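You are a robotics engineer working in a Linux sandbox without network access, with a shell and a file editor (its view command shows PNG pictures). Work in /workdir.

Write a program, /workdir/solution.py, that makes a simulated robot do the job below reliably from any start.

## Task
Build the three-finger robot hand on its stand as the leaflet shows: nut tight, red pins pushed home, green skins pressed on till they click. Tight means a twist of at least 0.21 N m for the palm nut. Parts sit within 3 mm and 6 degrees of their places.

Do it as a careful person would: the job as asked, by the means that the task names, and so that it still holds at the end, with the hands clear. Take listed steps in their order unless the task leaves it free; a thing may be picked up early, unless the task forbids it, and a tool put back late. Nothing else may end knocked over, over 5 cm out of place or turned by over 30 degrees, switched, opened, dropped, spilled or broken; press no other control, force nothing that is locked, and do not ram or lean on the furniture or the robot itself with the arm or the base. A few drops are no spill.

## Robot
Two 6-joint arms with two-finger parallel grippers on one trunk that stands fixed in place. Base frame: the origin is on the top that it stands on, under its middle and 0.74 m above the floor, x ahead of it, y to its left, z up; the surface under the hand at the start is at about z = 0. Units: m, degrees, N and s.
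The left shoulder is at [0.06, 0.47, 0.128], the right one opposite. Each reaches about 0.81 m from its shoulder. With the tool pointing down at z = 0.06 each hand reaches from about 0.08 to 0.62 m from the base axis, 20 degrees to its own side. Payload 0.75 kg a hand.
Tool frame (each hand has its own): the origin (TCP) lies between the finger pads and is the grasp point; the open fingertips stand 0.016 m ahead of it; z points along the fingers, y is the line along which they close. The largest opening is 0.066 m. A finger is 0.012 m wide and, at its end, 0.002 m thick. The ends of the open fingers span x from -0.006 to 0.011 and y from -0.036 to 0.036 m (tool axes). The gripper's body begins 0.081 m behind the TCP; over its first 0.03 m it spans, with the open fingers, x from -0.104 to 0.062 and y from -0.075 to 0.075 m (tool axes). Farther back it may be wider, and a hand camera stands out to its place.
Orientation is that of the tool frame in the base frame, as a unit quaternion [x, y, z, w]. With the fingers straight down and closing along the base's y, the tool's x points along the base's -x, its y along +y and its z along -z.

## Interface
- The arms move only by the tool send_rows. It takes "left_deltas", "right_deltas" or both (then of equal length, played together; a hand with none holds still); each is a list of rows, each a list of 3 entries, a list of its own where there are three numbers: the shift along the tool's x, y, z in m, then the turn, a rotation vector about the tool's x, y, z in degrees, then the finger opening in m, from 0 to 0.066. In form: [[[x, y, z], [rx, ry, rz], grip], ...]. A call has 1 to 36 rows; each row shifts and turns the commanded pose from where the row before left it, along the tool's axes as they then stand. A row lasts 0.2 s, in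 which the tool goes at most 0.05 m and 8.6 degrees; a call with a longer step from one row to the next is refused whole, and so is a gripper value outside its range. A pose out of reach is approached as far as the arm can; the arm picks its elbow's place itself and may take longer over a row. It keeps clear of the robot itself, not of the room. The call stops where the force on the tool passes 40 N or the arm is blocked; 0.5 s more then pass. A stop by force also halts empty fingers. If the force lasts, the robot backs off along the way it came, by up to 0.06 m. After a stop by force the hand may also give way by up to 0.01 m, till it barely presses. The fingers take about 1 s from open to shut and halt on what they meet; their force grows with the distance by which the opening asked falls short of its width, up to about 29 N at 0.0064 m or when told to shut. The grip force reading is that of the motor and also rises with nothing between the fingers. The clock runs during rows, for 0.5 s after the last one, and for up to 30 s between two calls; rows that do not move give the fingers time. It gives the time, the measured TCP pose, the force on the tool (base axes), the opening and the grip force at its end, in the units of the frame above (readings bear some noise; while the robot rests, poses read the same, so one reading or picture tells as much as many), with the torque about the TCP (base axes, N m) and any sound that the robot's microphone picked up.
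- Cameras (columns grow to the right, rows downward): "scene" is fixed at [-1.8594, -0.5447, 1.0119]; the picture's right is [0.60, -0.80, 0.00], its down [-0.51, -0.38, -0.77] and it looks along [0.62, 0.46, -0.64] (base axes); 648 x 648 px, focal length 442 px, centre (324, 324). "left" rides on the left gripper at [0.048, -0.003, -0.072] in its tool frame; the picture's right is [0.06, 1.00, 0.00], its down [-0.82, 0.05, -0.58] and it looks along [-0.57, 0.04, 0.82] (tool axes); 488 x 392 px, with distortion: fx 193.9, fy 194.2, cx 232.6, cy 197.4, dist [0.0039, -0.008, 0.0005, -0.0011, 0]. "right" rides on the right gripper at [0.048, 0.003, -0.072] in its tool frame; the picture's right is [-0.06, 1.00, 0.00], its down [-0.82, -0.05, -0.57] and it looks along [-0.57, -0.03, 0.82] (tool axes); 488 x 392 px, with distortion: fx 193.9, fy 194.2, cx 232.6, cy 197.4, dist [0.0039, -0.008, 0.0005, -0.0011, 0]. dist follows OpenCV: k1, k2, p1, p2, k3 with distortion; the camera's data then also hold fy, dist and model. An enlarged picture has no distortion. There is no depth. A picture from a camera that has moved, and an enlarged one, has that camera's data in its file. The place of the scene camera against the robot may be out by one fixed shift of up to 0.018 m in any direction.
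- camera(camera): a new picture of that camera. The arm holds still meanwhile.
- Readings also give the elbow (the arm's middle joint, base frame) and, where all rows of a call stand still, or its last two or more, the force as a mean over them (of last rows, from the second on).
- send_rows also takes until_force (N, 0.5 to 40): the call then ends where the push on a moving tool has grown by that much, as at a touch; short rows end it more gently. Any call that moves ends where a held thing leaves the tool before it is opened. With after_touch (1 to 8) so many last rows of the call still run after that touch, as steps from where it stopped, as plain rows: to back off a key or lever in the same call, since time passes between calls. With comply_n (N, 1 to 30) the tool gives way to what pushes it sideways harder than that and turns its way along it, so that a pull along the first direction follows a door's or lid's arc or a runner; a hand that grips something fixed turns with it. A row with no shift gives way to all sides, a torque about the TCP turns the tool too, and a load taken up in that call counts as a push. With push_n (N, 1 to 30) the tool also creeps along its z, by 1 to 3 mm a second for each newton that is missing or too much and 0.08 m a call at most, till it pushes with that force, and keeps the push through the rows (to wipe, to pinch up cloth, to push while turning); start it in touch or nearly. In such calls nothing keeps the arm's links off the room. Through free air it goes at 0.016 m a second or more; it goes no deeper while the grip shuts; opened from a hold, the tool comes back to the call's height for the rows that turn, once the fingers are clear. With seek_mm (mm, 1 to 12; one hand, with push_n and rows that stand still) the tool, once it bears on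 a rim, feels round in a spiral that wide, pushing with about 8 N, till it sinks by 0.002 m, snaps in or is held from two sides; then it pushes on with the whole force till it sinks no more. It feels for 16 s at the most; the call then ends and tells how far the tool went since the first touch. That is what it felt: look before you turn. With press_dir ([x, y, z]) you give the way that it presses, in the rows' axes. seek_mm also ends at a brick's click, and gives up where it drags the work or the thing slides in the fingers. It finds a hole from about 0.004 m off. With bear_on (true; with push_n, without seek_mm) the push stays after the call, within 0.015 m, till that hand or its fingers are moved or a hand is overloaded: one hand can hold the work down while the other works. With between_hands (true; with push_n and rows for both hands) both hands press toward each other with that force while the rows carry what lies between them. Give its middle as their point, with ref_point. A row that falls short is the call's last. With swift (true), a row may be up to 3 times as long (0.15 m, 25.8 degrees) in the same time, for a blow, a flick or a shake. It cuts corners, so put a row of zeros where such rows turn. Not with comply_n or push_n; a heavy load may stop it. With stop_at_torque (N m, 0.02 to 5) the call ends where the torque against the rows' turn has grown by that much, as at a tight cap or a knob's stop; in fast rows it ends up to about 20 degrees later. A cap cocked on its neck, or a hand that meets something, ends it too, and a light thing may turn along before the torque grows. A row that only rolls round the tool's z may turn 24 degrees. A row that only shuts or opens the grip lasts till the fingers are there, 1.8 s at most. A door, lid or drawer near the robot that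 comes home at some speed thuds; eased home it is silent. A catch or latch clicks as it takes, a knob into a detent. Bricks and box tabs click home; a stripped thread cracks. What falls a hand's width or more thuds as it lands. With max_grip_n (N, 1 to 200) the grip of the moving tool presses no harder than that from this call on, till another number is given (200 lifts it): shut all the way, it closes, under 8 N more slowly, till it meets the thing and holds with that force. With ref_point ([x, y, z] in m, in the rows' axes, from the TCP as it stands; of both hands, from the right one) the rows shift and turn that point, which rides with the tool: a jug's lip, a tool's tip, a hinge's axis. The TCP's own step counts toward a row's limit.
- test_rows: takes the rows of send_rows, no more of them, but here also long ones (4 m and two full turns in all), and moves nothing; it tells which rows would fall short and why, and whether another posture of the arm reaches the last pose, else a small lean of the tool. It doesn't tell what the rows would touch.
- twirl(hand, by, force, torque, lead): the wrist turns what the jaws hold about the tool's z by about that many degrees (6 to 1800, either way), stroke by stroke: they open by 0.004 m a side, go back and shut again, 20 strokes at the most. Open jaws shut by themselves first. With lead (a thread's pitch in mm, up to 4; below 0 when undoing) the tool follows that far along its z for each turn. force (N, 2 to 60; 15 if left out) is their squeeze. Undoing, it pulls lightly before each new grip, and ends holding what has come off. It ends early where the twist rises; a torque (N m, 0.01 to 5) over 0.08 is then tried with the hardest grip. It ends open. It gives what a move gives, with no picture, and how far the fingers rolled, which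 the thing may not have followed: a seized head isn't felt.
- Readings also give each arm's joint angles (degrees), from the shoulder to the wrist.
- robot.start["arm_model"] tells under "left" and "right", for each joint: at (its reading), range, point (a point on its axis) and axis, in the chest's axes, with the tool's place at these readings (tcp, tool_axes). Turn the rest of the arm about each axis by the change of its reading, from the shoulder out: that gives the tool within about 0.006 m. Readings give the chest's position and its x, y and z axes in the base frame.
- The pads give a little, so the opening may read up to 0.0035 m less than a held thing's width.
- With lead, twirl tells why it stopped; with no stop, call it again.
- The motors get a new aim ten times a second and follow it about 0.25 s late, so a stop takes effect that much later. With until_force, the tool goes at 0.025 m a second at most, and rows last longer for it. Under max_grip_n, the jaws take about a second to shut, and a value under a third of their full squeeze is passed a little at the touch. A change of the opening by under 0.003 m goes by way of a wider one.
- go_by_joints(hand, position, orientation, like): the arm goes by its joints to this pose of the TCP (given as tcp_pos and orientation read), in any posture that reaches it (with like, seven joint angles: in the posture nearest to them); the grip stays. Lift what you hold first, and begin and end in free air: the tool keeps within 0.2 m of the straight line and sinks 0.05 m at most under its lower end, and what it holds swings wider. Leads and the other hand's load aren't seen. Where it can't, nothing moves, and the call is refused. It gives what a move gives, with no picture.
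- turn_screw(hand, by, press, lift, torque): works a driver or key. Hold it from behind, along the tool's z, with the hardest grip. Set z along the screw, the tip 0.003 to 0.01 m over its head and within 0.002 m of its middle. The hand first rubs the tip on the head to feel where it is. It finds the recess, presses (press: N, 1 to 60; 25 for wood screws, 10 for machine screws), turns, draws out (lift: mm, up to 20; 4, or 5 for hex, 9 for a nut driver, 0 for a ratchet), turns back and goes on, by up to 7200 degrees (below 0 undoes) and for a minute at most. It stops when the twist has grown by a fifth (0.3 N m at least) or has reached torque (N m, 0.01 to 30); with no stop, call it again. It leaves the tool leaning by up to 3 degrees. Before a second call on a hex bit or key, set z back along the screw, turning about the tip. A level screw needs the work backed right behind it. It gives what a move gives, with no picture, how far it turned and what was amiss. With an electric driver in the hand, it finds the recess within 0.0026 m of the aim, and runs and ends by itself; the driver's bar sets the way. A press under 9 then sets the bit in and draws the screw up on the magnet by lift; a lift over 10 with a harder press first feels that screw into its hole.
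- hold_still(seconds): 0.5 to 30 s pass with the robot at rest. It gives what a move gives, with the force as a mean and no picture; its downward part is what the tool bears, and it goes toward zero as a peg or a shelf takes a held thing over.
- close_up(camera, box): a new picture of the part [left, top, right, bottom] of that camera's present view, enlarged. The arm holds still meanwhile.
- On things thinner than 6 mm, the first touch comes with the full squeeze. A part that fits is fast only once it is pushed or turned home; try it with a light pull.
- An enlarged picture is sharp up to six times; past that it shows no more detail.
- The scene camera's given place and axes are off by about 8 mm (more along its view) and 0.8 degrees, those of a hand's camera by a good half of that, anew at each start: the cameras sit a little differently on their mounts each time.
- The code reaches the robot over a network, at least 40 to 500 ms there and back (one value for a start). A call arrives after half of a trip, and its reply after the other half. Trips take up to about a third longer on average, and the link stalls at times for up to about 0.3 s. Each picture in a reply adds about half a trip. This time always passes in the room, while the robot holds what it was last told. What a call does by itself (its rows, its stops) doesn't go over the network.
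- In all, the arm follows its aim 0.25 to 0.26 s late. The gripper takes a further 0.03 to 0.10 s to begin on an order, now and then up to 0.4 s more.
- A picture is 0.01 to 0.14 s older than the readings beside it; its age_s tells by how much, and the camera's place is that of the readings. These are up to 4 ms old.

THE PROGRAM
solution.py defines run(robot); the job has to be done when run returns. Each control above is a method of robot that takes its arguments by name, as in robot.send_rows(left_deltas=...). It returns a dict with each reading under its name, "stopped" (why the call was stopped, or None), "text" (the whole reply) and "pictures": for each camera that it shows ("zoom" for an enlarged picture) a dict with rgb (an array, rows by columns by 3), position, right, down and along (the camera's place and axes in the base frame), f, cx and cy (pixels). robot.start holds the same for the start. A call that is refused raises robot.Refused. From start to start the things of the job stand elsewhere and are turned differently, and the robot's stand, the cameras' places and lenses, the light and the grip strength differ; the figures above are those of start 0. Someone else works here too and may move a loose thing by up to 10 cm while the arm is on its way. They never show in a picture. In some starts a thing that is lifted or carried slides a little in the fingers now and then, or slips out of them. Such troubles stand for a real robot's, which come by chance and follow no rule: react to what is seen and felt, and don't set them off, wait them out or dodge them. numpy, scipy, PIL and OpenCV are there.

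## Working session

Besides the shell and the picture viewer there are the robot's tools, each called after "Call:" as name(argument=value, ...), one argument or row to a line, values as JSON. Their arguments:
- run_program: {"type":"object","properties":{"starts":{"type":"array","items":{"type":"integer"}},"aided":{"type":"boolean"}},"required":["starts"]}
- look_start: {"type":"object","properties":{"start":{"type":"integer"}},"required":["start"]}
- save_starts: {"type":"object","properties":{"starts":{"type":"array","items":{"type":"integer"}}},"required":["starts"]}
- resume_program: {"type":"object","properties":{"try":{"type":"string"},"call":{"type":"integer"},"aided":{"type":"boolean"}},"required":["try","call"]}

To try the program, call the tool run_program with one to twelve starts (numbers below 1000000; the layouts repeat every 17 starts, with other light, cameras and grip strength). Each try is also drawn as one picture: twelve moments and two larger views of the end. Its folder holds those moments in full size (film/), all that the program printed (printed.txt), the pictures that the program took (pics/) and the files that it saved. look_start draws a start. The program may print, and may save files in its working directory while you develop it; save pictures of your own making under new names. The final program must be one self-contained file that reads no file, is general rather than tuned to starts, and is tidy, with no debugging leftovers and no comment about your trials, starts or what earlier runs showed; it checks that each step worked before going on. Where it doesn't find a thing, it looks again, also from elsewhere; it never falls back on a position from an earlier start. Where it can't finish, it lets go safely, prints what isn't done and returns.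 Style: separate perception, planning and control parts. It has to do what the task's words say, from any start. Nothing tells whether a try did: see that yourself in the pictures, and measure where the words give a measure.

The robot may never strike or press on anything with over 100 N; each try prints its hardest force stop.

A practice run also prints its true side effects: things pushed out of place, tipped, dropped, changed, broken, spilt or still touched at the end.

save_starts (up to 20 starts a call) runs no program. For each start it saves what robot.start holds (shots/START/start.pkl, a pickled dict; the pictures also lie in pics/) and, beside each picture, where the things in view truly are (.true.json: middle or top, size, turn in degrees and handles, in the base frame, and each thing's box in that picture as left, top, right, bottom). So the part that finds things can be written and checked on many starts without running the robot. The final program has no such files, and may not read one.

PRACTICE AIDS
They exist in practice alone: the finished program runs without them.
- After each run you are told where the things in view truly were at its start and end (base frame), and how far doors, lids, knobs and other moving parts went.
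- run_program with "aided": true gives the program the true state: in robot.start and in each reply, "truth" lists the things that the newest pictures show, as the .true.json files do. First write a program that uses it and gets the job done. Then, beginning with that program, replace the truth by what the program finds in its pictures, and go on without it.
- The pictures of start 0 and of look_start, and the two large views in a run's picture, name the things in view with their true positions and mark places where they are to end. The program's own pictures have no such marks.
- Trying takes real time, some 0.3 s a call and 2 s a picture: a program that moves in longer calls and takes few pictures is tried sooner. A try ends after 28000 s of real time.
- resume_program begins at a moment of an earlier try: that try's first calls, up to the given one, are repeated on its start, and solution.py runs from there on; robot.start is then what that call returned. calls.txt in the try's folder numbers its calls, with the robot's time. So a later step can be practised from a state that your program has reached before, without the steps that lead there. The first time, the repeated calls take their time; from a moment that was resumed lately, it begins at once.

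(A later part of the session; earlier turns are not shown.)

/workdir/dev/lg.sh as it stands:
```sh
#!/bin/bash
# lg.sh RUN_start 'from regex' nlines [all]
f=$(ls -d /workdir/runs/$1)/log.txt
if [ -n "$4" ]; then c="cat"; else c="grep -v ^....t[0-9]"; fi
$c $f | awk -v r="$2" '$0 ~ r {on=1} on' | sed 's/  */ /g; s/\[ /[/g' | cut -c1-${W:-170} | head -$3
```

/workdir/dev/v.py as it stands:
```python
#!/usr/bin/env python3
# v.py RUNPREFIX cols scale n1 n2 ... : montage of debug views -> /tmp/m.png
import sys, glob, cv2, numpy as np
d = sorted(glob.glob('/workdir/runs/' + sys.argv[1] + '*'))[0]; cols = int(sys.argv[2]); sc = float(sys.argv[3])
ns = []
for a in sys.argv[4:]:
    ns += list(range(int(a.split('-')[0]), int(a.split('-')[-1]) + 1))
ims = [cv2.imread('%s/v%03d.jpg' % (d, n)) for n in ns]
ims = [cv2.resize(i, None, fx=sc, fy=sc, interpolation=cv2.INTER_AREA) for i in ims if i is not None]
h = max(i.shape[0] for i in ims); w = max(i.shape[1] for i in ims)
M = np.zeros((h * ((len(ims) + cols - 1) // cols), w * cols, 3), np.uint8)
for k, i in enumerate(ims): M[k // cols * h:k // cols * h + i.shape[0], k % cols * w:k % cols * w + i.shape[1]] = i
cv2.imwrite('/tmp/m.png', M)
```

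```bash
cd /workdir && dev/lg.sh 025_start109 'PART knuckle 2' 14; grep END runs/025_start109/log.txt | head -30; python3 dev/v.py 025_start109 3 0.6 1 17-21
```

```text
PART knuckle 2 kit t136 call 60
 sight v021 x5.0 score 0.12 n 229 off [2.56 -0.24 -0.15 0.01 0.06 -0.01]
HOLD False gap 33.2 0.1 lean 10 base 161 [101.19 -0.05 117.24 -6.06 67.68 109.99]
TROUBLE in fetch it is not in its place
PART knuckle 2 lost t143 call 62
 search v022 score 0.82 n 910 [85.74 222.14 -0.43 -0.02 -0.1 -84.61] 1.0s
 sight v023 x1.9 score 0.87 n 726 off [0.49 0.05 -0.06 0.34 0.12 0.25]
 sight v024 x1.4 score 0.89 n 856 off [0.48 -0.3 0.27 0.04 -0.12 0.09]
PART knuckle 2 kit t164 call 68
 sight v025 x5.0 score 0.12 n 230 off [3.61 4.33 0.07 0.01 0.02 -1.67]
HOLD False gap 33.2 0.1 lean 10 base 164 [101.23 0.52 116.69 -5.98 67.8 110.68]
TROUBLE in fetch it is not in its place
PART knuckle 2 lost t169 call 70
 search v026 score 0.83 n 909 [84.96 221.97 -0.19 -0.13 0. -84.77] 1.0s
```

View /tmp/m.png

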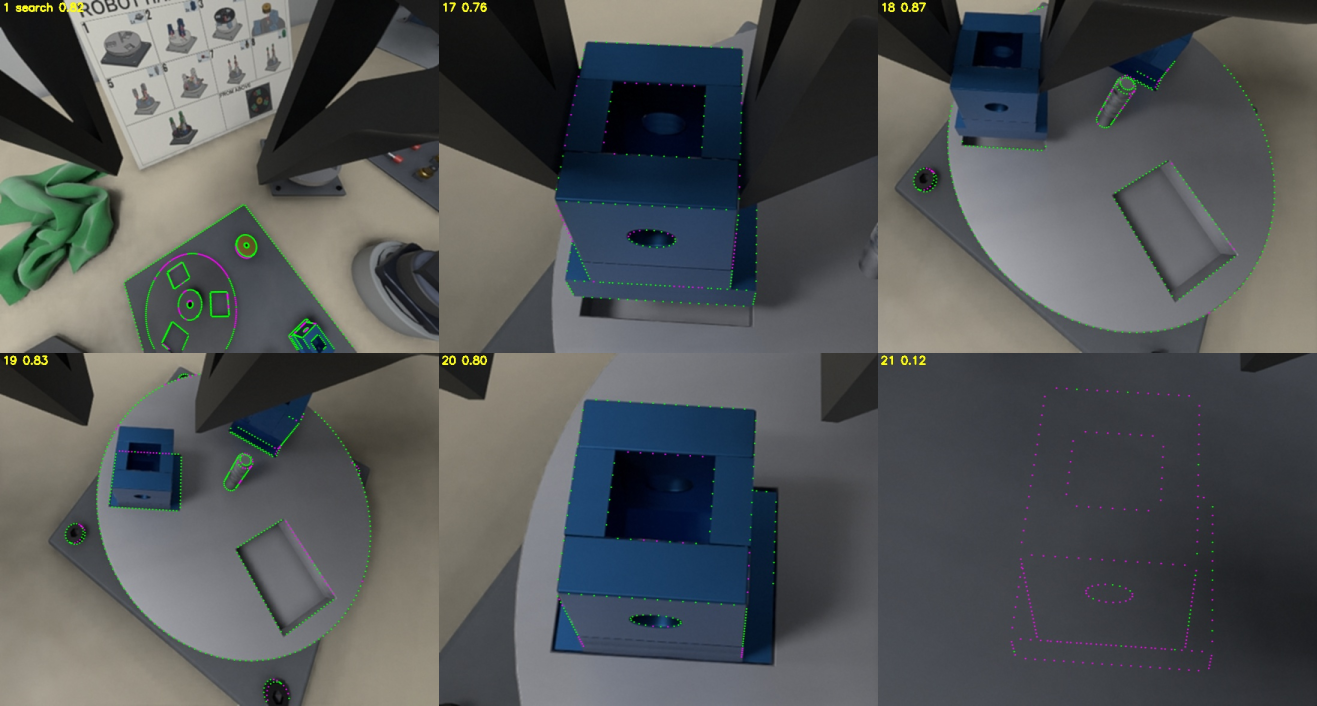

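```bash
cd /workdir && python3 dev/v.py 025_start109 3 0.6 2 3 4 22-24; ls runs/025_start109/film; cat runs/025_start109/calls.txt | head -5
```

```text
00_0s.png
01_20s.png
02_43s.png
03_68s.png
04_90s.png
05_110s.png
06_130s.png
07_164s.png
08_201s.png
09_257s.png
10_314s.png
11_346s.png
1 6.0 s send_rows
2 6.4 s close_up
3 12.3 s send_rows
4 12.7 s close_up
5 19.8 s send_rows
```

View /tmp/m.png

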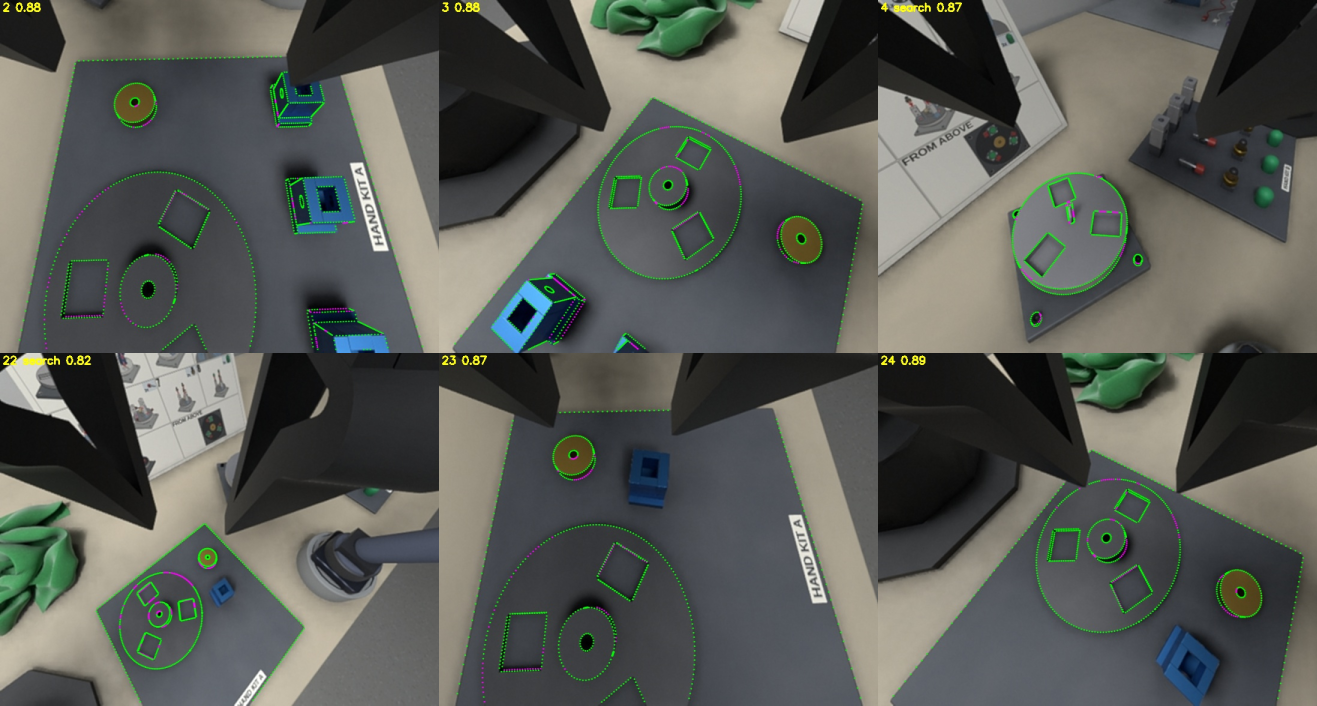

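```bash
cd /workdir && for s in 101 102 103 112; do echo "== $s"; dev/lg.sh 025_start$s 'PART' 400 | grep -E "^(PART|AIMED|ENTER|TROUBLE|INSPECT|PRESS)|LOWER" | awk '/LOWER/{n++; l=l" "$5"("$7","$8")"; next} {if(n){print "   ",n,"lowers:",l; n=0; l=""}; print}' | cut -c1-420 | grep -v "PART.*\(held\|placed\)"; done
```

```text
== 101
PART knuckle 0 kit t25 call 8
AIMED gap 17.0 beside [-1.97 -1. 0. ] lean 1 room 26.9 strain 0.2 stand [192.43 -22.24] 21.6 scale [0.94 0.97 0.93 0.99 1.01 1. ]
    1 lowers:  -0.1([-0.12,0.1)
ENTER gap -0.1 beside [-0.12 0.1 0. ]
    1 lowers:  -0.1([-0.12,0.1)
PRESS gap -0.2 beside [-0.18 -0.34 0. ] []
INSPECT [-0.19 0.15 0.6 -0.35 -0.05 -0.12]
PART knuckle 1 kit t68 call 31
AIMED gap 16.3 beside [-1.33 1.29 0. ] lean 1 room 15.2 strain 0.0 stand [192.7 -22.24] 21.8 scale [0.94 0.92 0.9 0.95 0.93 1.07]
    1 lowers:  0.7([-0.22,-0.74)
ENTER gap 0.7 beside [-0.22 -0.74 -0. ]
    1 lowers:  0.7([-0.36,-0.05)
PRESS gap 0.5 beside [-0.34 -0.27 0. ] []
INSPECT [-0.44 0.09 1.18 -0. 0.01 -0.03]
PART knuckle 2 kit t111 call 58
AIMED gap 18.9 beside [-0.88 0.3 0. ] lean 20 room 13.7 strain 0.0 stand [193.17 -22.51] 21.6 scale [0.94 0.97 0.79 0.83 0.95 0.91]
    3 lowers:  9.6([-0.07,-1.03) 8.5([-0.5,-0.28) 2.5([-0.55,-0.5)
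ENTER gap 2.5 beside [-0.33 -0.23 0. ]
    1 lowers:  0.3([-0.9,-0.2)
PRESS gap 0.3 beside [-1.04 0.08 0. ] []
INSPECT [0.24 0.15 0.38 0.33 -0.45 0.59]
PART cover 3 kit t179 call 99
AIMED gap 40.4 beside [0.23 0.15 -0. ] lean 0 room 1.8 strain 0.8 stand [193.7 -22.15] 21.3 scale [0.88 0.94 0.78 0.75 0.92 0.72]
    12 lowers:  31.2([0.04,-0.54) 31.2([0.24,-0.8) 31.1([0.1,-0.7) 31.3([0.26,0.62) 27.0([-2.4,-1.17) 33.5([-1.1,-0.84) 33.3([-0.79,-0.6) 33.5([-0.94,-1.12) 33.4([-0.32,-0.9) 33.2([-0.73,-0.86) 33.5([-0.5,-0.73) 33.2([-0.09,-1.18)
TROUBLE in peck it does not go in
TROUBLE in fit it does not go in
AIMED gap 39.6 beside [1.11 1.2 -0.01] lean 8 room 2.4 strain 0.2 stand [193.4 -22.14] 21.4 scale [0.84 0.96 0.83 0.83 0.94 0.7 ]
    12 lowers:  30.9([0.28,-0.48) 30.9([-0.01,-0.15) 30.6([0.09,-1.33) 30.9([0.74,-0.73) 30.7([0.02,-0.82) 30.6([0.23,-1.03) 30.6([0.42,-0.44) 30.7([0.07,-1.32) 30.5([0.47,-1.06) 30.7([0.04,-0.51) 30.6([-0.14,-0.46) 30.2([0.57,-0.81)
TROUBLE in peck it does not go in
TROUBLE in fit it does not go in
AIMED gap 38.6 beside [0.59 2.24 -0.01] lean 9 room 2.0 strain 0.0 stand [192.99 -22.76] 21.5 scale [0.84 1.08 0.81 0.88 0.97 0.67]
    2 lowers:  30.8([0.35,-0.74) 20.0([0.06,-0.58)
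ENTER gap 20.0 beside [0.08 -0.83 0. ]
    1 lowers:  1.4([-0.28,-0.22)
PRESS gap -0.3 beside [0.03 -0.27 0. ] []
INSPECT [0.47 0.36 -0.45 0.96 -0.55 -0.08]
== 102
PART knuckle 0 kit t25 call 8
AIMED gap 18.7 beside [-1.32 -2.69 -0. ] lean 9 room 14.4 strain 0.0 stand [178.16 -50.56] 8.6 scale [0.88 0.84 0.89 0.98 0.85 0.93]
    1 lowers:  0.8([0.72,0.11)
ENTER gap 0.8 beside [0.72 0.11 -0. ]
    1 lowers:  0.2([0.42,-0.15)
PRESS gap 0.1 beside [0.58 -0.49 -0. ] []
INSPECT [0.27 1.24 0.43 1.48 0.16 -0.01]
PART knuckle 1 kit t90 call 44
AIMED gap 17.6 beside [-0.55 0.27 0. ] lean 0 room 14.7 strain 0.0 stand [178.61 -51. ] 8.4 scale [0.9 0.86 1.12 0.99 0.86 0.98]
    1 lowers:  0.2([0.11,-0.51)
ENTER gap 0.2 beside [0.11 -0.51 -0. ]
    1 lowers:  -0.0([0.01,-0.31)
PRESS gap -0.6 beside [0.01 -0.49 -0. ] []
INSPECT [-0.24 1.18 0.82 1.37 -0.22 -0.02]
PART knuckle 2 kit t145 call 75
AIMED gap 19.1 beside [-0.5 0.86 0. ] lean 20 room 13.2 strain 0.0 stand [179.46 -51.73] 8.2 scale [0.9 0.97 1.07 0.97 0.89 0.92]
    2 lowers:  8.5([-0.47,-0.67) -0.3([-0.34,-0.47)
ENTER gap -0.3 beside [-0.33 -0.72 -0. ]
    1 lowers:  -0.3([-0.34,-0.47)
PRESS gap -0.2 beside [-0.65 0.17 0. ] []
INSPECT [0.64 -0.13 -0.19 0.1 -0.36 0.07]
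PART cover 3 kit t214 call 114
AIMED gap 39.0 beside [-0.13 0.31 0. ] lean 0 room 2.3 strain 3.3 stand [179.26 -51.33] 8.0 scale [0.9 0.96 1.12 0.97 1.04 0.84]
    2 lowers:  26.6([2.35,-0.66) 19.2([1.42,0.59)
ENTER gap 19.2 beside [1.44 0.34 -0. ]
    1 lowers:  2.1([0.29,-0.02)
PRESS gap -0.3 beside [-0.15 0.3 0. ] []
INSPECT [0.43 0.35 -0.39 0.41 0.15 0.29]
== 103
PART knuckle 0 kit t25 call 8
AIMED gap 17.2 beside [-0.02 2.45 0.01] lean 10 room 15.4 strain 0.0 stand [154.51 -57.85] 15.1 scale [1.02 0.99 1.1 0.97 1.21 1.05]
    3 lowers:  10.2([0.39,-0.93) 10.0([0.48,-0.48) 1.0([0.03,-0.43)
ENTER gap 1.0 beside [0.26 -0.16 -0. ]
    1 lowers:  1.0([0.,-0.31)
PRESS gap 0.9 beside [-0.04 -0.36 -0. ] []
INSPECT [0.16 1.24 0.75 0.89 0.09 0.07]
PART knuckle 1 kit t96 call 49
AIMED gap 22.3 beside [0.35 -2.27 -0. ] lean 0 room 14.8 strain 0.0 stand [153.98 -57.46] 15.1 scale [0.94 0.96 1.07 0.91 1.15 0.99]
    2 lowers:  10.4([-0.07,-0.12) 0.3([0.27,0.22)
ENTER gap 0.3 beside [0.28 -0.03 0. ]
    1 lowers:  0.4([0.27,0.02)
PRESS gap 0.2 beside [0.54 -0.23 -0. ] []
INSPECT [0.27 0.31 0.5 0.38 0.2 -0.04]
PART knuckle 2 kit t148 call 79
AIMED gap 18.0 beside [-0.27 0.71 -0. ] lean 20 room 13.8 strain 0.0 stand [154.14 -58.69] 15.0 scale [0.94 1.03 1.07 0.89 1.18 0.95]
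    1 lowers:  0.9([-0.08,-0.02)
ENTER gap 0.9 beside [-0.08 -0.02 0. ]
    1 lowers:  1.0([-0.02,-0.06)
PRESS gap -0.4 beside [0.02 -0.62 0. ] []
INSPECT [0.43 -0.18 -0.23 0.24 -0.37 -0.28]
PART cover 3 kit t193 call 104
AIMED gap 39.4 beside [0.33 -0.79 0.01] lean 0 room 2.0 strain 3.6 stand [154.35 -57.78] 14.6 scale [0.85 1.09 0.99 0.91 1.2 0.88]
    1 lowers:  20.7([-0.08,0.03)
ENTER gap 20.7 beside [-0.08 0.03 -0. ]
    1 lowers:  0.7([0.08,-0.25)
PRESS gap 0.1 beside [0.05 -0.29 0. ] []
INSPECT [-0.27 -0.04 -0.49 0.14 0.23 -0.06]
== 112
PART knuckle 0 kit t24 call 8
AIMED gap 19.1 beside [-0.61 -0.09 -0. ] lean 19 room 14.4 strain 0.0 stand [166.38 -69.9 ] 4.1 scale [0.95 0.98 0.94 0.99 0.98 0.87]
    2 lowers:  9.0([-0.03,-0.72) 0.3([0.36,0.08)
ENTER gap 0.3 beside [0.37 -0.17 0. ]
    1 lowers:  0.3([0.39,-0.07)
PRESS gap 0.0 beside [-0.11 -0.11 -0. ] []
INSPECT [-0.23 1.7 0.45 1.49 0.18 0.05]
PART knuckle 1 kit t76 call 35
AIMED gap 16.5 beside [-1.26 0.98 -0. ] lean 10 room 14.4 strain 0.0 stand [166.52 -69.42] 4.2 scale [0.91 1.01 0.86 0.95 1.02 0.82]
    1 lowers:  -0.1([-0.02,0.23)
ENTER gap -0.1 beside [-0.02 0.23 -0. ]
    1 lowers:  -0.1([-0.02,0.23)
PRESS gap -0.0 beside [-0.21 -0.09 -0. ] []
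INSPECT [-0.06 0.19 0.46 -0.01 -0.06 -0.04]
PART knuckle 2 kit t123 call 61
AIMED gap 17.6 beside [0.34 0.22 -0. ] lean 30 room 9.5 strain 0.0 stand [166.82 -69.8 ] 4.4 scale [0.96 1.08 0.75 0.92 0.98 0.86]
    1 lowers:  0.3([-0.36,0.44)
ENTER gap 0.3 beside [-0.36 0.44 -0. ]
    1 lowers:  0.3([-0.42,0.27)
PRESS gap 0.4 beside [-0.27 -0.23 0. ] []
INSPECT [-0.54 -0.5 0.38 -0.11 0.11 -0.17]
PART cover 3 kit t188 call 98
AIMED gap 40.7 beside [-0.88 0.16 -0. ] lean 14 room 4.3 strain 0.0 stand [166.57 -69.36] 4.4 scale [0.95 1.12 0.77 0.97 1.06 0.81]
    12 lowers:  31.6([0.21,-1.48) 31.5([0.55,-1.2) 31.7([-0.42,-1.72) 31.5([0.8,-1.36) 31.4([-0.1,-0.7) 31.1([0.03,-1.94) 31.6([0.36,-1.19) 31.2([-0.47,-0.2) 31.3([0.44,-1.1) 31.4([-0.34,-0.84) 31.4([0.5,-1.45) 31.3([0.55,-0.84)
TROUBLE in peck it does not go in
TROUBLE in fit it does not go in
AIMED gap 42.7 beside [0.06 -0.88 0. ] lean 15 room 3.9 strain 0.1 stand [165.63 -69.92] 4.0 scale [0.95 1.1 0.79 0.87 1.13 0.8 ]
    1 lowers:  22.8([-0.06,-0.19)
ENTER gap 22.8 beside [-0.06 -0.19 0. ]
    1 lowers:  0.4([-0.21,0.08)
PRESS gap -0.4 beside [0.12 -0. -0. ] []
INSPECT [-0.35 -0.14 -0.01 0.06 0.07 -0.32]
```

```bash
cd /workdir && W=200 dev/lg.sh 025_start112 'PART cover 3 kit' 75 all
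```

```text
PART cover 3 kit t188 call 98
 t201 l rows 45 at [129.81 245.93 81.85] lead [-0.11 -0.08 0.04 -0.2 0.1 -0.31] F [0.2 2.6 -1.3] gap 40.7 
 sight v029 x2.0 score 0.77 n 582 off [1.25 -0.44 0.53 0.09 -0.06 -0.18]
 t204 l rows 12 at [132.08 246.52 38.54] lead [0.12 0.23 -0.05 -0.13 -0.11 0. ] F [0.6 3.1 0.1] gap 40.7 
 settled at 0.0 gap 0.8 beside [0.07 0.45 0. ]
 t205 l rows 1 at [131.89 246.34 38.53] lead [-0.02 0.17 -0.08 -0.01 0.05 0.03] F [0.2 2. 0.5] gap 28.1 
HOLD True [7.07 -0. 30.76 84.12 -145.05 -10.25] gap 28.1 28.0 lean 14 base 83 [80.84 -2.89 134.99 -15.15 58.34 143.35]
 t208 l rows 10 at [131.58 246.09 67.29] lead [-0.03 -0.12 -0.14 -0.04 0.35 -0.03] F [1.1 -3.4 -2.6] gap 28.1 
 t210 l rows 8 at [131.29 245.61 91.07] lead [-0.13 -0.06 -0.19 0.09 0.44 0.11] F [0.3 -0.1 -2.3] gap 28.1 
PART cover 3 held t210 call 105
 sight v030 x1.7 score 0.90 n 379 off [-0.18 0.14 0.15 0.12 0.1 0.04]
 t218 l rows 31 at [165.74 -67.74 125.23] lead [-0.07 -0.1 -0.08 0.09 -0.38 -0.16] F [0.9 -4.5 -0.5] gap 28.1 
 sight v031 x2.0 score 0.88 n 74 off [0.04 -0.76 -0.13 -0.46 -0.19 -0.03]
 t220 l rows 5 at [165.41 -69.03 121.41] lead [-0.06 -0.01 0.14 -0.02 -0.25 0.1 ] F [-1.4 4.2 -4. ] gap 28.1 
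 sight v032 x1.7 score 0.82 n 378 off [-0.03 -0.23 -0.05 -0.14 -0.09 -0.33]
 sight v033 x2.2 score 0.81 n 85 off [0.16 0.61 -0.62 0.24 -0.06 0.17]
AIMED gap 40.7 beside [-0.88 0.16 -0. ] lean 14 room 4.3 strain 0.0 stand [166.57 -69.36] 4.4 scale [0.95 1.12 0.77 0.97 1.06 0.81]
 t222 l rows 4 at [166. -69.46 115.51] lead [-0.01 -0.03 0.22 -0.07 -0.21 0.08] F [0.6 -2.8 -2.1] gap 28.1 
 settled at 34.0 gap 34.8 beside [-0.26 -0.21 -0. ]
 t224 l rows 5 at [166.37 -70.53 112.36] lead [-0.06 1.44 0.87 0.04 -0.52 -0.15] F [0.4 -6.1 13.5] gap 28.1 
LOWER to 21 gap 31.6 beside [0.21 -1.48 -0. ]
 t225 l rows 4 at [165.93 -70.13 115.96] lead [-0.04 0.14 -0.01 0.01 -0.14 -0.11] F [-0.1 0. -2.4] gap 28.1 
 t226 l rows 4 at [165.52 -69.93 116.08] lead [-0.07 0.19 -0.12 -0.03 0.22 0.17] F [0.6 -3.9 0. ] gap 28.1 
 t228 l rows 4 at [165.72 -70.35 115.1 ] lead [-0.03 0. 0.04 -0.11 0.18 -0.03] F [0.2 -3.8 -0.3] gap 27.9 
 t229 l rows 4 at [166.41 -70.24 115.27] lead [-0.03 -0.07 0.2 0.11 -0.01 0.09] F [0.7 -6.1 1. ] gap 27.9 
 settled at 34.0 gap 34.5 beside [0.25 -0.8 -0. ]
 t231 l rows 5 at [166.62 -70.3 112.21] lead [-0.08 1.8 0.19 0.44 0.15 -0.49] F [0. -6.9 14. ] gap 27.7 
LOWER to 21 gap 31.5 beside [0.55 -1.2 -0. ]
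 t232 l rows 4 at [166.33 -70. 112.61] lead [-0.01 0.07 -0.54 -0.02 0.55 -0.17] F [1.4 -8.6 2. ] gap 27.6 
 t234 l rows 4 at [165.73 -69.26 113.44] lead [-0.02 -0.06 -0.13 -0.16 0.22 -0.73] F [-0.3 1.1 -4.2] gap 27.4 
 t236 l rows 4 at [166.06 -69.44 114.5 ] lead [-0.05 0.12 -0.29 0.03 0.47 0.21] F [1.7 -4.9 -1.4] gap 27.4 
 settled at 34.0 gap 33.8 beside [-0.35 -0.62 -0. ]
 t237 l rows 5 at [166.01 -70.33 112.4 ] lead [-0.04 1.71 0.58 -0.07 -0.2 0.23] F [0. -6.6 13.6] gap 27.2 
LOWER to 21 gap 31.7 beside [-0.42 -1.72 -0. ]
 t239 l rows 4 at [166.47 -69.93 115.27] lead [-0.01 0.02 0.07 0.17 -0.19 0.35] F [2. -5.2 -2. ] gap 27.2 
 t240 l rows 4 at [166.02 -68.45 115.79] lead [0.02 0.24 -0.22 0.05 0.02 0.09] F [-0.4 -0.8 -1.6] gap 27.2 
 t242 l rows 4 at [166.01 -69.75 115.09] lead [-0. -0.07 0.17 0.05 -0.07 0.09] F [0.5 -3.5 -1.1] gap 27.2 
 settled at 34.0 gap 34.4 beside [0.25 -0.46 -0. ]
 t243 l rows 5 at [166.51 -70.33 112.26] lead [0.03 1.68 0.46 0.09 -0.1 0.11] F [1. -6.1 13. ] gap 27.2 
LOWER to 21 gap 31.5 beside [0.8 -1.36 -0. ]
 t245 l rows 4 at [165.69 -69.92 115.18] lead [-0.04 0.22 -0.3 -0.11 0.19 0.36] F [0.2 -5.9 0.5] gap 27.2 
 t246 l rows 4 at [166.32 -68.64 114.75] lead [-0.07 0.23 -0.41 0.15 0.2 0.18] F [0.2 -3. -0.9] gap 27.2 
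 t248 l rows 4 at [166.28 -68.95 116.16] lead [-0.07 0.08 0.15 0.12 -0.38 0.01] F [-0.6 8.1 -4.9] gap 27.2 
 settled at 34.0 gap 35.4 beside [-0.31 0.68 0. ]
 t250 l rows 5 at [166.48 -70.03 112.16] lead [-0.19 1.62 0.39 0.16 -0.19 0.19] F [0. -2.4 9.5] gap 27.2 
LOWER to 21 gap 31.4 beside [-0.1 -0.7 -0. ]
 t251 l rows 4 at [165.84 -70.24 114.39] lead [-0.02 -0.06 0.06 -0.16 -0.03 0.41] F [0.5 -0.6 -0.6] gap 27.2 
 t252 l rows 4 at [165.44 -68.74 114.6 ] lead [-0.07 0.11 -0.23 0. 0.25 0.18] F [1.2 -5.9 -0.1] gap 27.2 
 settled at 34.0 gap 33.9 beside [-0.64 -0.1 -0. ]
 t254 l rows 5 at [166.02 -70.32 111.87] lead [-0.21 1.6 0.63 0.09 -0.16 0.38] F [-0.6 -7. 15.7] gap 27.2 
LOWER to 21 gap 31.1 beside [0.03 -1.94 -0. ]
 t256 l rows 4 at [166.69 -70.63 115.97] lead [0.07 0.07 0.09 -0.03 0.02 0.22] F [-0.1 1.6 -2.7] gap 27.2 
 t257 l rows 4 at [166.4 -70.57 114.11] lead [0.02 -0.31 0.43 0.03 -0.25 0.05] F [-1. 4.3 -4.1] gap 27.2 
 t258 l rows 4 at [165.99 -70.15 116.29] lead [-0.02 -0.02 0.32 0.06 -0.28 0.02] F [-0.7 2. -2.9] gap 27.2 
 settled at 34.0 gap 35.6 beside [0.11 -0.39 -0. ]
 t260 l rows 5 at [166.27 -70.75 112.3 ] lead [0.03 1.49 0.61 -0.02 -0.28 0.09] F [1.3 -3.8 9.8] gap 27.2 
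LOWER to 21 gap 31.6 beside [0.36 -1.19 -0. ]
 t262 l rows 4 at [165.83 -70.34 115.9 ] lead [-0.03 0.15 -0.02 -0.03 -0.12 0.12] F [1.1 -2.1 -1.7] gap 27.2 
 t263 l rows 4 at [165.8 -68.82 115.54] lead [-0.18 0.11 -0.05 0.21 -0.09 -0.38] F [0.9 -7.1 0.5] gap 27.2 
 t265 l rows 4 at [165.72 -69.93 114.87] lead [-0.13 0. -0.01 0.02 0.2 0.04] F [0.6 -0.2 -3.6] gap 27.2 
 t266 l rows 4 at [165.52 -69.54 114.89] lead [-0.11 0.07 -0.1 -0.1 0.19 0.26] F [1.9 -8.4 0.6] gap 27.2 
 t268 l rows 4 at [165.97 -68.85 116.08] lead [-0.1 -0.02 0.33 0. -0.51 0.07] F [0.6 -1.2 -1.8] gap 27.2 
 settled at 34.0 gap 35.3 beside [-0.89 0.31 0. ]
 t269 l rows 5 at [166.36 -69.13 111.97] lead [-0.2 1.59 0.41 0.02 -0.37 0.17] F [-0.8 -3.2 10.4] gap 27.2 
LOWER to 21 gap 31.2 beside [-0.47 -0.2 -0. ]
 t271 l rows 4 at [165.74 -68.43 116.07] lead [-0.02 0.31 -0.28 -0.11 0.09 0.29] F [-1.9 6. -4.3] gap 27.2 
 t272 l rows 4 at [165.23 -68.64 116.5 ] lead [-0.01 0.29 -0.19 -0.07 0.11 0.02] F [1.8 -6.9 0.8] gap 27.2 
 t274 l rows 4 at [165.31 -68.03 116.78] lead [-0.04 0.3 -0.12 0.07 -0.15 -0.02] F [0.8 -6.2 0.8] gap 27.2 
 t275 l rows 4 at [164.94 -68.63 114.89] lead [-0.06 0.18 -0.3 0.01 0.23 0.02] F [0.7 -9.3 1.1] gap 27.2 
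 settled at 34.0 gap 34.2 beside [-0.64 0.25 0. ]
 t277 l rows 5 at [165.92 -69.72 112.07] lead [-0.15 1.76 0.33 0.09 -0.03 0.24] F [0.7 -3.4 12.9] gap 27.2 
LOWER to 21 gap 31.3 beside [0.44 -1.1 -0. ]
 t278 l rows 4 at [165.92 -69.4 113.04] lead [-0.04 -0. -0.34 0.16 0.32 0.14] F [1.3 1.5 -3.4] gap 27.2 
 t280 l rows 4 at [164.51 -69.95 114.75] lead [-0.16 0.05 -0.08 -0.15 -0.01 0.05] F [-0.2 1.6 -1.9] gap 27.2 
 t281 l rows 4 at [164.92 -70.25 115.24] lead [-0.12 0.11 -0.1 -0.13 0.12 0.07] F [-0.6 5.6 -4.1] gap 27.2 
```

```bash
cd /workdir && W=200 dev/lg.sh 025_start101 'PART cover 3 kit' 130 | cut -c1-130
```

```text
PART cover 3 kit t179 call 99
 sight v026 x2.1 score 0.86 n 470 off [0.25 -0.66 -0.25 0.15 0.13 -0.06]
 settled at 0.0 gap 0.6 beside [-0.1 0.98 0. ]
HOLD True [2.86 0. 31.12 -0.53 179.96 -0.5 ] gap 29.2 32.7 lean 0 base 92 [61.62 -5.53 135.87 0.6 47.81 58.87]
PART cover 3 held t195 call 105
 sight v027 x1.7 score 0.87 n 553 off [-0.17 0.12 0.23 -0.39 0.22 0.04]
 sight v028 x2.0 score 0.89 n 190 off [0.67 -0.06 0.21 0.02 -0.01 -0.16]
 sight v029 x1.6 score 0.90 n 553 off [0.07 -0.02 -0. 0.14 0.05 0.09]
 sight v030 x2.0 score 0.87 n 206 off [-0.04 0. -0.02 0. 0.05 0.03]
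AIMED gap 40.4 beside [0.23 0.15 -0. ] lean 0 room 1.8 strain 0.8 stand [193.7 -22.15] 21.3 scale [0.88 0.94 0.78 0.75 0.92 0.72]
 settled at 34.0 gap 33.6 beside [0.31 -0.01 -0. ]
LOWER to 21 gap 31.2 beside [0.04 -0.54 0. ]
 settled at 34.0 gap 33.7 beside [0.21 -0.12 -0. ]
LOWER to 21 gap 31.2 beside [0.24 -0.8 0. ]
 settled at 34.0 gap 34.6 beside [-0.23 0.53 -0. ]
LOWER to 21 gap 31.1 beside [0.1 -0.7 0. ]
 settled at 34.0 gap 34.9 beside [0.57 -0.04 -0. ]
LOWER to 21 gap 31.3 beside [0.26 0.62 -0. ]
 settled at 34.0 gap 32.8 beside [-0.09 0.62 -0. ]
LOWER to 21 gap 27.0 beside [-2.4 -1.17 0. ]
 settled at 34.0 gap 34.0 beside [-0.86 -0.15 0. ]
LOWER to 21 gap 33.5 beside [-1.1 -0.84 0. ]
 settled at 34.0 gap 34.4 beside [-0.63 -0.04 0. ]
LOWER to 21 gap 33.3 beside [-0.79 -0.6 0. ]
 settled at 34.0 gap 34.5 beside [-0.73 -0.03 0. ]
LOWER to 21 gap 33.5 beside [-0.94 -1.12 0. ]
 settled at 34.0 gap 35.0 beside [0.44 -0.56 0. ]
LOWER to 21 gap 33.4 beside [-0.32 -0.9 0. ]
 settled at 34.0 gap 33.5 beside [-0.57 -0.61 0. ]
LOWER to 21 gap 33.2 beside [-0.73 -0.86 0. ]
 settled at 34.0 gap 33.7 beside [-0.44 -0.27 0. ]
LOWER to 21 gap 33.5 beside [-0.5 -0.73 0. ]
 settled at 34.0 gap 33.6 beside [-0.06 0.12 -0. ]
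LOWER to 21 gap 33.2 beside [-0.09 -1.18 0. ]
TROUBLE in peck it does not go in
TROUBLE in fit it does not go in
PART cover 3 held t278 call 162
 sight v031 x1.6 score 0.89 n 520 off [2.53 0.14 0.58 0.45 -7.9 0.1 ]
 sight v032 x1.6 score 0.94 n 534 off [2.52 0.13 0.62 0.49 -8. 0.15]
 sight v033 x2.1 score 0.85 n 208 off [-0.38 -0.02 0.21 -0.15 0.16 0.16]
 sight v034 x1.7 score 0.89 n 548 off [-0.01 -0.01 -0.01 0.04 0.09 -0.05]
 sight v035 x2.2 score 0.83 n 203 off [-0.12 0.05 -0.02 0.01 0.16 -0.16]
AIMED gap 39.6 beside [1.11 1.2 -0.01] lean 8 room 2.4 strain 0.2 stand [193.4 -22.14] 21.4 scale [0.84 0.96 0.83 0.83 0.94 0.7 ]
 settled at 34.0 gap 34.4 beside [0.71 0.42 -0. ]
LOWER to 21 gap 30.9 beside [0.28 -0.48 0. ]
 settled at 34.0 gap 33.9 beside [0.57 0.52 -0. ]
LOWER to 21 gap 30.9 beside [-0.01 -0.15 0. ]
 settled at 34.0 gap 33.0 beside [0.64 -0.53 -0. ]
LOWER to 21 gap 30.6 beside [0.09 -1.33 0. ]
 settled at 34.0 gap 34.3 beside [0.64 0.3 -0. ]
LOWER to 21 gap 30.9 beside [0.74 -0.73 0. ]
 settled at 34.0 gap 33.2 beside [0.28 -0.35 0. ]
LOWER to 21 gap 30.7 beside [0.02 -0.82 0. ]
 settled at 34.0 gap 33.7 beside [1.18 0.2 -0. ]
LOWER to 21 gap 30.6 beside [0.23 -1.03 0. ]
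 settled at 34.0 gap 33.3 beside [0.61 0.37 -0. ]
LOWER to 21 gap 30.6 beside [0.42 -0.44 0. ]
 settled at 34.0 gap 33.4 beside [-0.67 0.24 0. ]
LOWER to 21 gap 30.7 beside [0.07 -1.32 0. ]
 settled at 34.0 gap 32.9 beside [0.29 -0.04 -0. ]
LOWER to 21 gap 30.5 beside [0.47 -1.06 0. ]
 settled at 34.0 gap 34.4 beside [-0.07 -0.41 0. ]
LOWER to 21 gap 30.7 beside [0.04 -0.51 0. ]
 settled at 34.0 gap 34.5 beside [-0.76 -0.18 0. ]
LOWER to 21 gap 30.6 beside [-0.14 -0.46 0. ]
 settled at 34.0 gap 34.7 beside [0.27 0.69 -0. ]
LOWER to 21 gap 30.2 beside [0.57 -0.81 0. ]
TROUBLE in peck it does not go in
TROUBLE in fit it does not go in
PART cover 3 held t357 call 218
 sight v036 x1.7 score 0.90 n 548 off [0.41 0.13 0.43 0.33 -1.31 0.34]
 sight v037 x2.7 score 0.88 n 190 off [-1.17 -0.6 0.1 -0.08 0.49 0.07]
 sight v038 x1.7 score 0.87 n 548 off [-0. -0.02 0.04 0.02 -0.01 -0.01]
 sight v039 x2.2 score 0.94 n 185 off [0.08 -0. -0.01 0.06 0.13 0.02]
AIMED gap 38.6 beside [0.59 2.24 -0.01] lean 9 room 2.0 strain 0.0 stand [192.99 -22.76] 21.5 scale [0.84 1.08 0.81 0.88 0.97 0.67
 settled at 34.0 gap 33.0 beside [0.1 0.47 -0. ]
LOWER to 21 gap 30.8 beside [0.35 -0.74 0. ]
 settled at 34.0 gap 32.9 beside [-0.08 -0.01 0. ]
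LOWER to 21 gap 20.0 beside [0.06 -0.58 0. ]
ENTER gap 20.0 beside [0.08 -0.83 0. ]
LOWER to 0 gap 1.4 beside [-0.28 -0.22 0. ]
PRESS gap -0.3 beside [0.03 -0.27 0. ] []
PART cover 3 placed t383 call 238
 sight v040 x2.2 score 0.55 n 985 off [-1.26 -1.31 0.6 -1.12 0.75 0. ]
 learn 45 [0.04 0.06 0.19 -1.55 1.76 1.7 0.68 -0.13 -0.63 0.36 0.38 -0.1 ]
 sight v041 x2.3 score 0.93 n 296 off [0.47 0.36 -0.45 0.96 -0.55 -0.08]
INSPECT [0.47 0.36 -0.45 0.96 -0.55 -0.08]
CHECKPOINT 03 240
 EXTRA 241 {'taken': ''}
```

```bash
cd /workdir && python3 dev/v.py 025_start112 2 0.9 32 33 37 38; cp /tmp/m.png /tmp/m1.png; python3 dev/v.py 025_start101 2 0.9 29 30 35 39
```

```text
(no output)
```

View /tmp/m1.png

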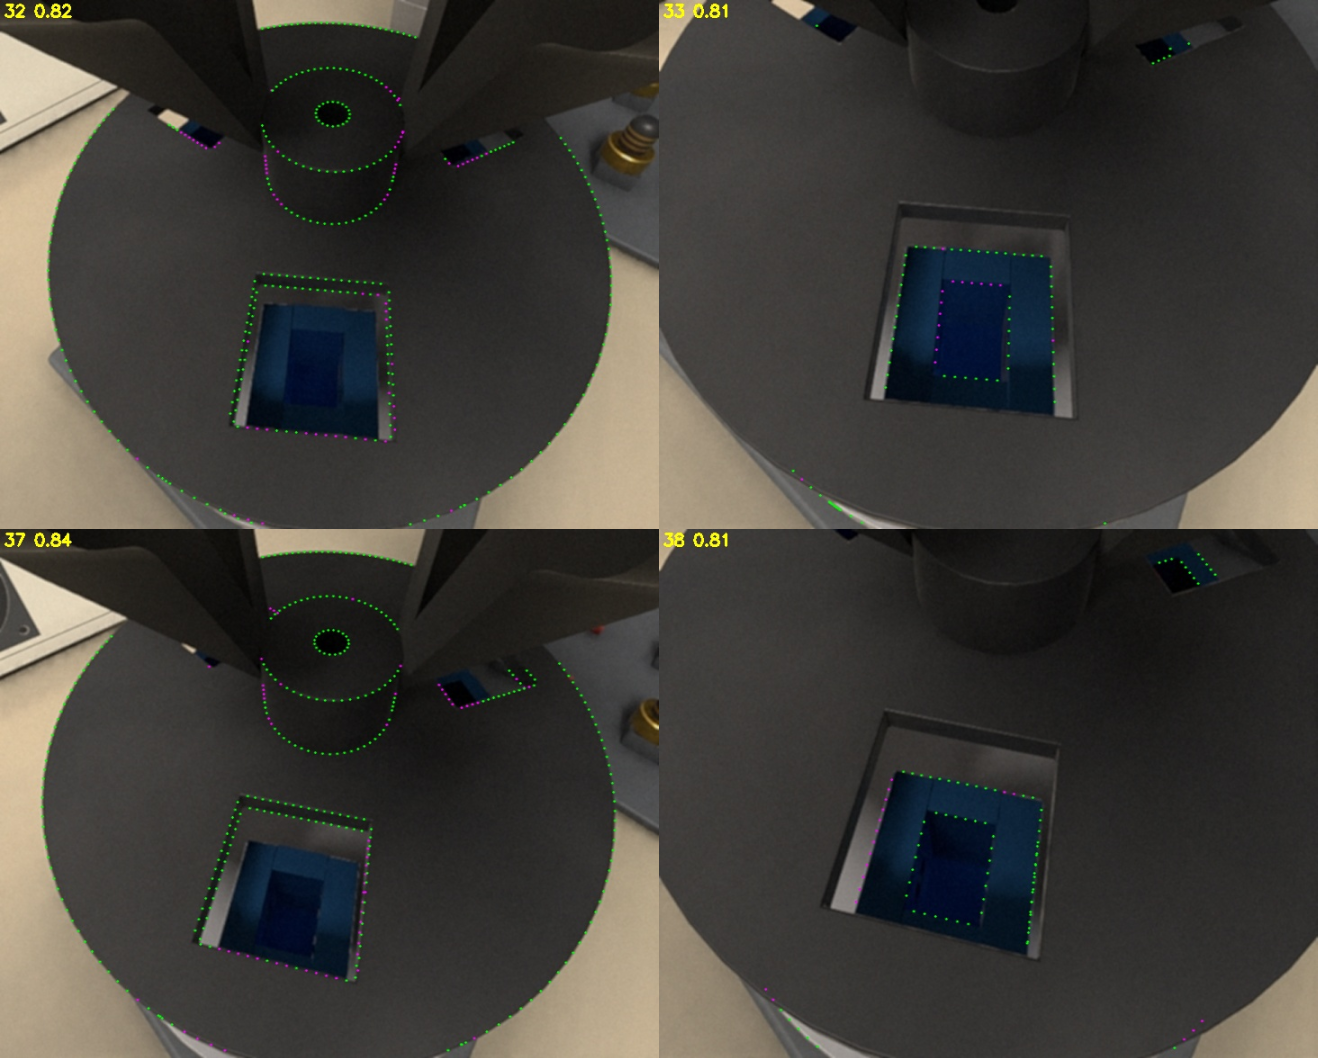

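View /tmp/m.png

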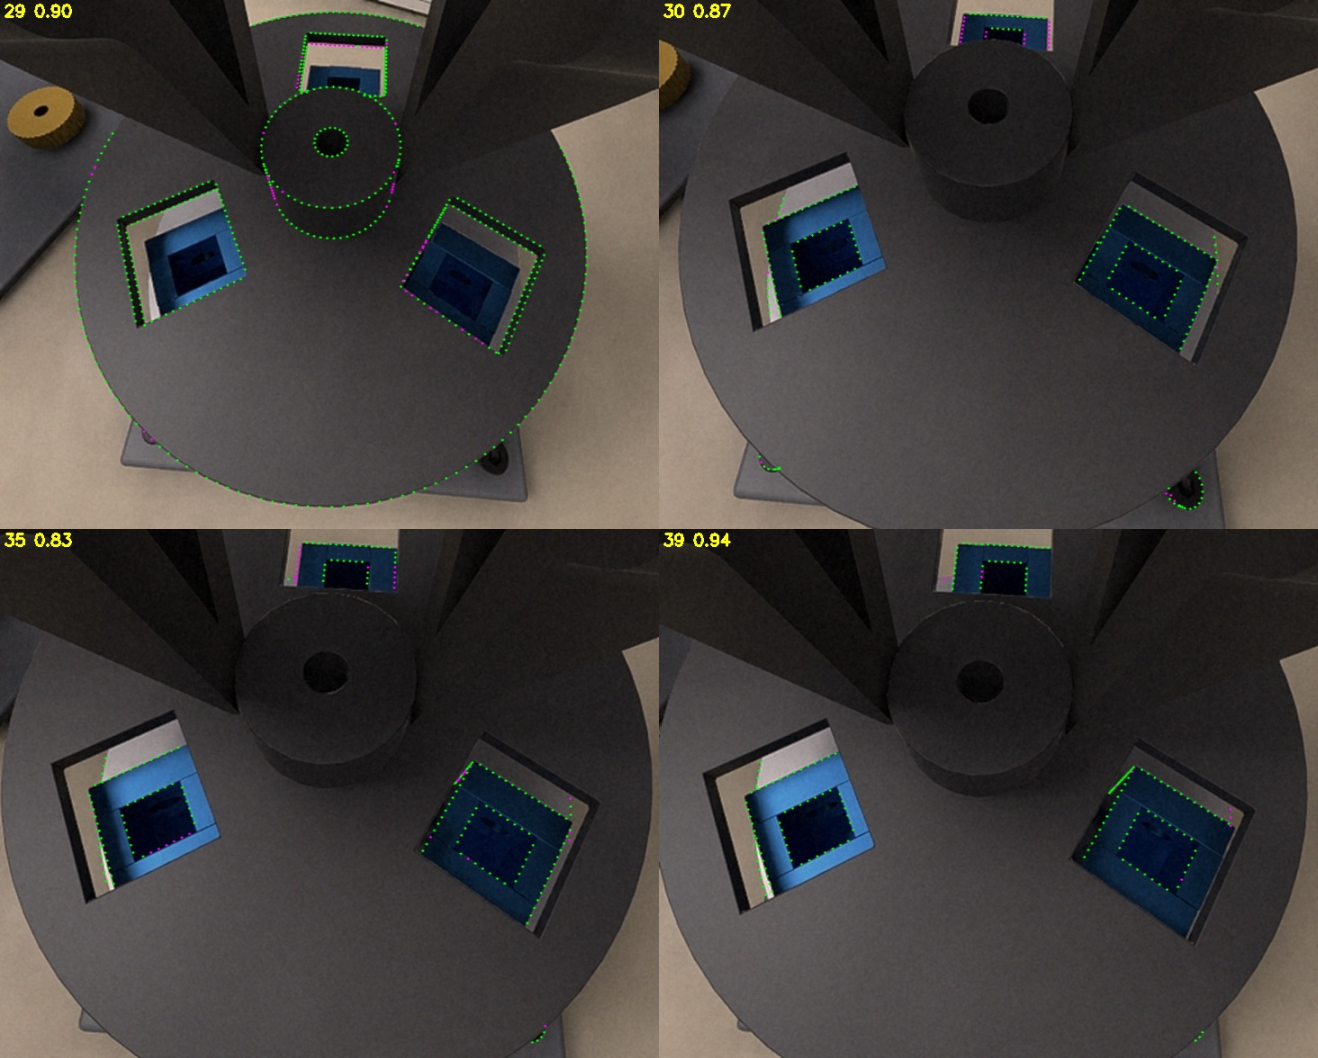

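```bash
cd /workdir && for d in runs/023_* runs/025_*; do echo -n "$d: "; grep -A3 -E "^PART .* held" $d/log.txt | grep -v "^    t" | awk '/^PART/{k=$2; getline; if ($0 ~ /sight/) {sub(/.*off/,""); gsub(/[][]/,""); t=sqrt($1*$1+$2*$2+$3*$3); r=sqrt($4*$4+$5*$5+$6*$6); printf "%s %.1f/%.0f  ", substr(k,1,2), t, r}}'; echo; done | cut -c1-330; grep -l -i thud runs/*/log.txt
```

```text
runs/023_start10: kn 0.9/0  kn 0.5/0  kn 0.3/0  co 0.7/2  co 1.4/4  co 0.0/0  co 1.5/3  co 0.0/0  nu 0.7/1  
runs/023_start11: kn 0.6/1  kn 0.2/0  kn 0.2/0  co 0.4/0  co 3.3/3  co 0.0/0  co 1.1/5  co 0.2/1  co 0.2/1  co 0.3/1  co 3.2/5  
runs/023_start13: kn 0.9/0  kn 1.7/1  kn 0.1/0  kn 0.5/1  kn 0.4/1  co 0.2/1  co 4.2/6  co 0.6/2  co 0.0/0  co 1.5/2  co 0.2/0  co 0.5/3  co 0.4/3  co 0.5/3  
runs/023_start14: kn 0.5/0  kn 0.4/0  kn 0.1/0  co 0.6/0  nu 0.5/1  li 0.7/1  li 1.1/1  li 0.5/1  pi 0.3/0  pi 0.4/0  pi 1.7/2  co 0.7/0  co 0.5/0  co 0.3/0  sk 0.2/1  sk 0.8/1  sk 0.4/0  
runs/023_start16: kn 0.8/0  kn 0.5/0  kn 1.0/0  co 0.7/0  nu 0.3/0  
runs/023_start7: kn 0.3/1  kn 0.5/1  kn 0.8/0  co 0.6/0  co 1.7/2  co 3.4/2  co 0.1/0  co 0.6/0  co 2.7/6  co 0.5/0  
runs/023_start8: kn 0.3/0  kn 0.4/0  kn 0.9/1  co 0.3/0  co 1.6/2  nu 0.3/1  li 0.6/0  li 1.2/1  li 0.9/1  pi 0.3/1  pi 0.0/0  pi 0.0/0  pi 0.0/0  pi 0.0/0  pi 0.0/0  pi 0.0/0  pi 0.0/0  pi 0.0/0  
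runs/023_start9: kn 0.4/0  kn 0.4/0  kn 0.5/0  co 0.4/0  co 0.5/1  co 0.3/0  co 4.2/3  co 0.5/0  co 0.2/1  co 2.9/4  
runs/025_start100: 
runs/025_start101: kn 0.7/1  kn 1.0/1  kn 0.5/0  co 0.3/0  co 2.6/8  co 0.6/1  
runs/025_start102: kn 0.6/1  kn 0.6/1  kn 0.7/1  co 0.3/0  
runs/025_start103: kn 1.1/1  kn 0.7/0  kn 0.9/1  co 0.5/0  
runs/025_start109: kn 0.4/0  kn 0.5/1  
runs/025_start112: kn 0.4/0  kn 0.6/1  kn 0.6/0  co 0.3/0  co 1.0/6  
```

```bash
cd /workdir && ls src dev && grep -n "HOLD True" runs/025_start1{01,02,03,12}/log.txt | grep -E "gap 2[789]" | cut -c1-170
```

```text
dev:
ba.py
base.py
build.sh
devtools.py
exp.py
exp2.py
exp_palm.py
exp_plant.py
exp_put.py
kin.py
lg.sh
lib.py
mont.py
plantest.py
probe.py
sub.py
tune.py
v.py

src:
a_geometry.py
b_parts.py
c_vision.py
d_eye.py
d_plan.py
e_control.py
f_job.py
runs/025_start101/log.txt:152:HOLD True [  2.86   0.    31.12  -0.53 179.96  -0.5 ] gap 29.2 32.7 lean 0 base 92 [ 61.62  -5.53 135.87   0.6   47.81  58.87]
runs/025_start102/log.txt:167:HOLD True [   2.67    0.     31.67    0.22 -179.91    0.3 ] gap 29.0 33.3 lean 0 base 67 [ 73.01 -11.09 142.02  -0.75  47.58  72.09]
runs/025_start103/log.txt:161:HOLD True [  2.9    0.    31.36  -0.11 179.99  -0.18] gap 29.0 33.0 lean 0 base 70 [ 66.75  -9.37 140.36  -1.7   49.16  62.75]
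runs/025_start112/log.txt:149:HOLD True [   7.07   -0.     30.76   84.12 -145.05  -10.25] gap 28.1 28.0 lean 14 base 83 [ 80.84  -2.89 134.99 -15.15  58.34 143.35]
```

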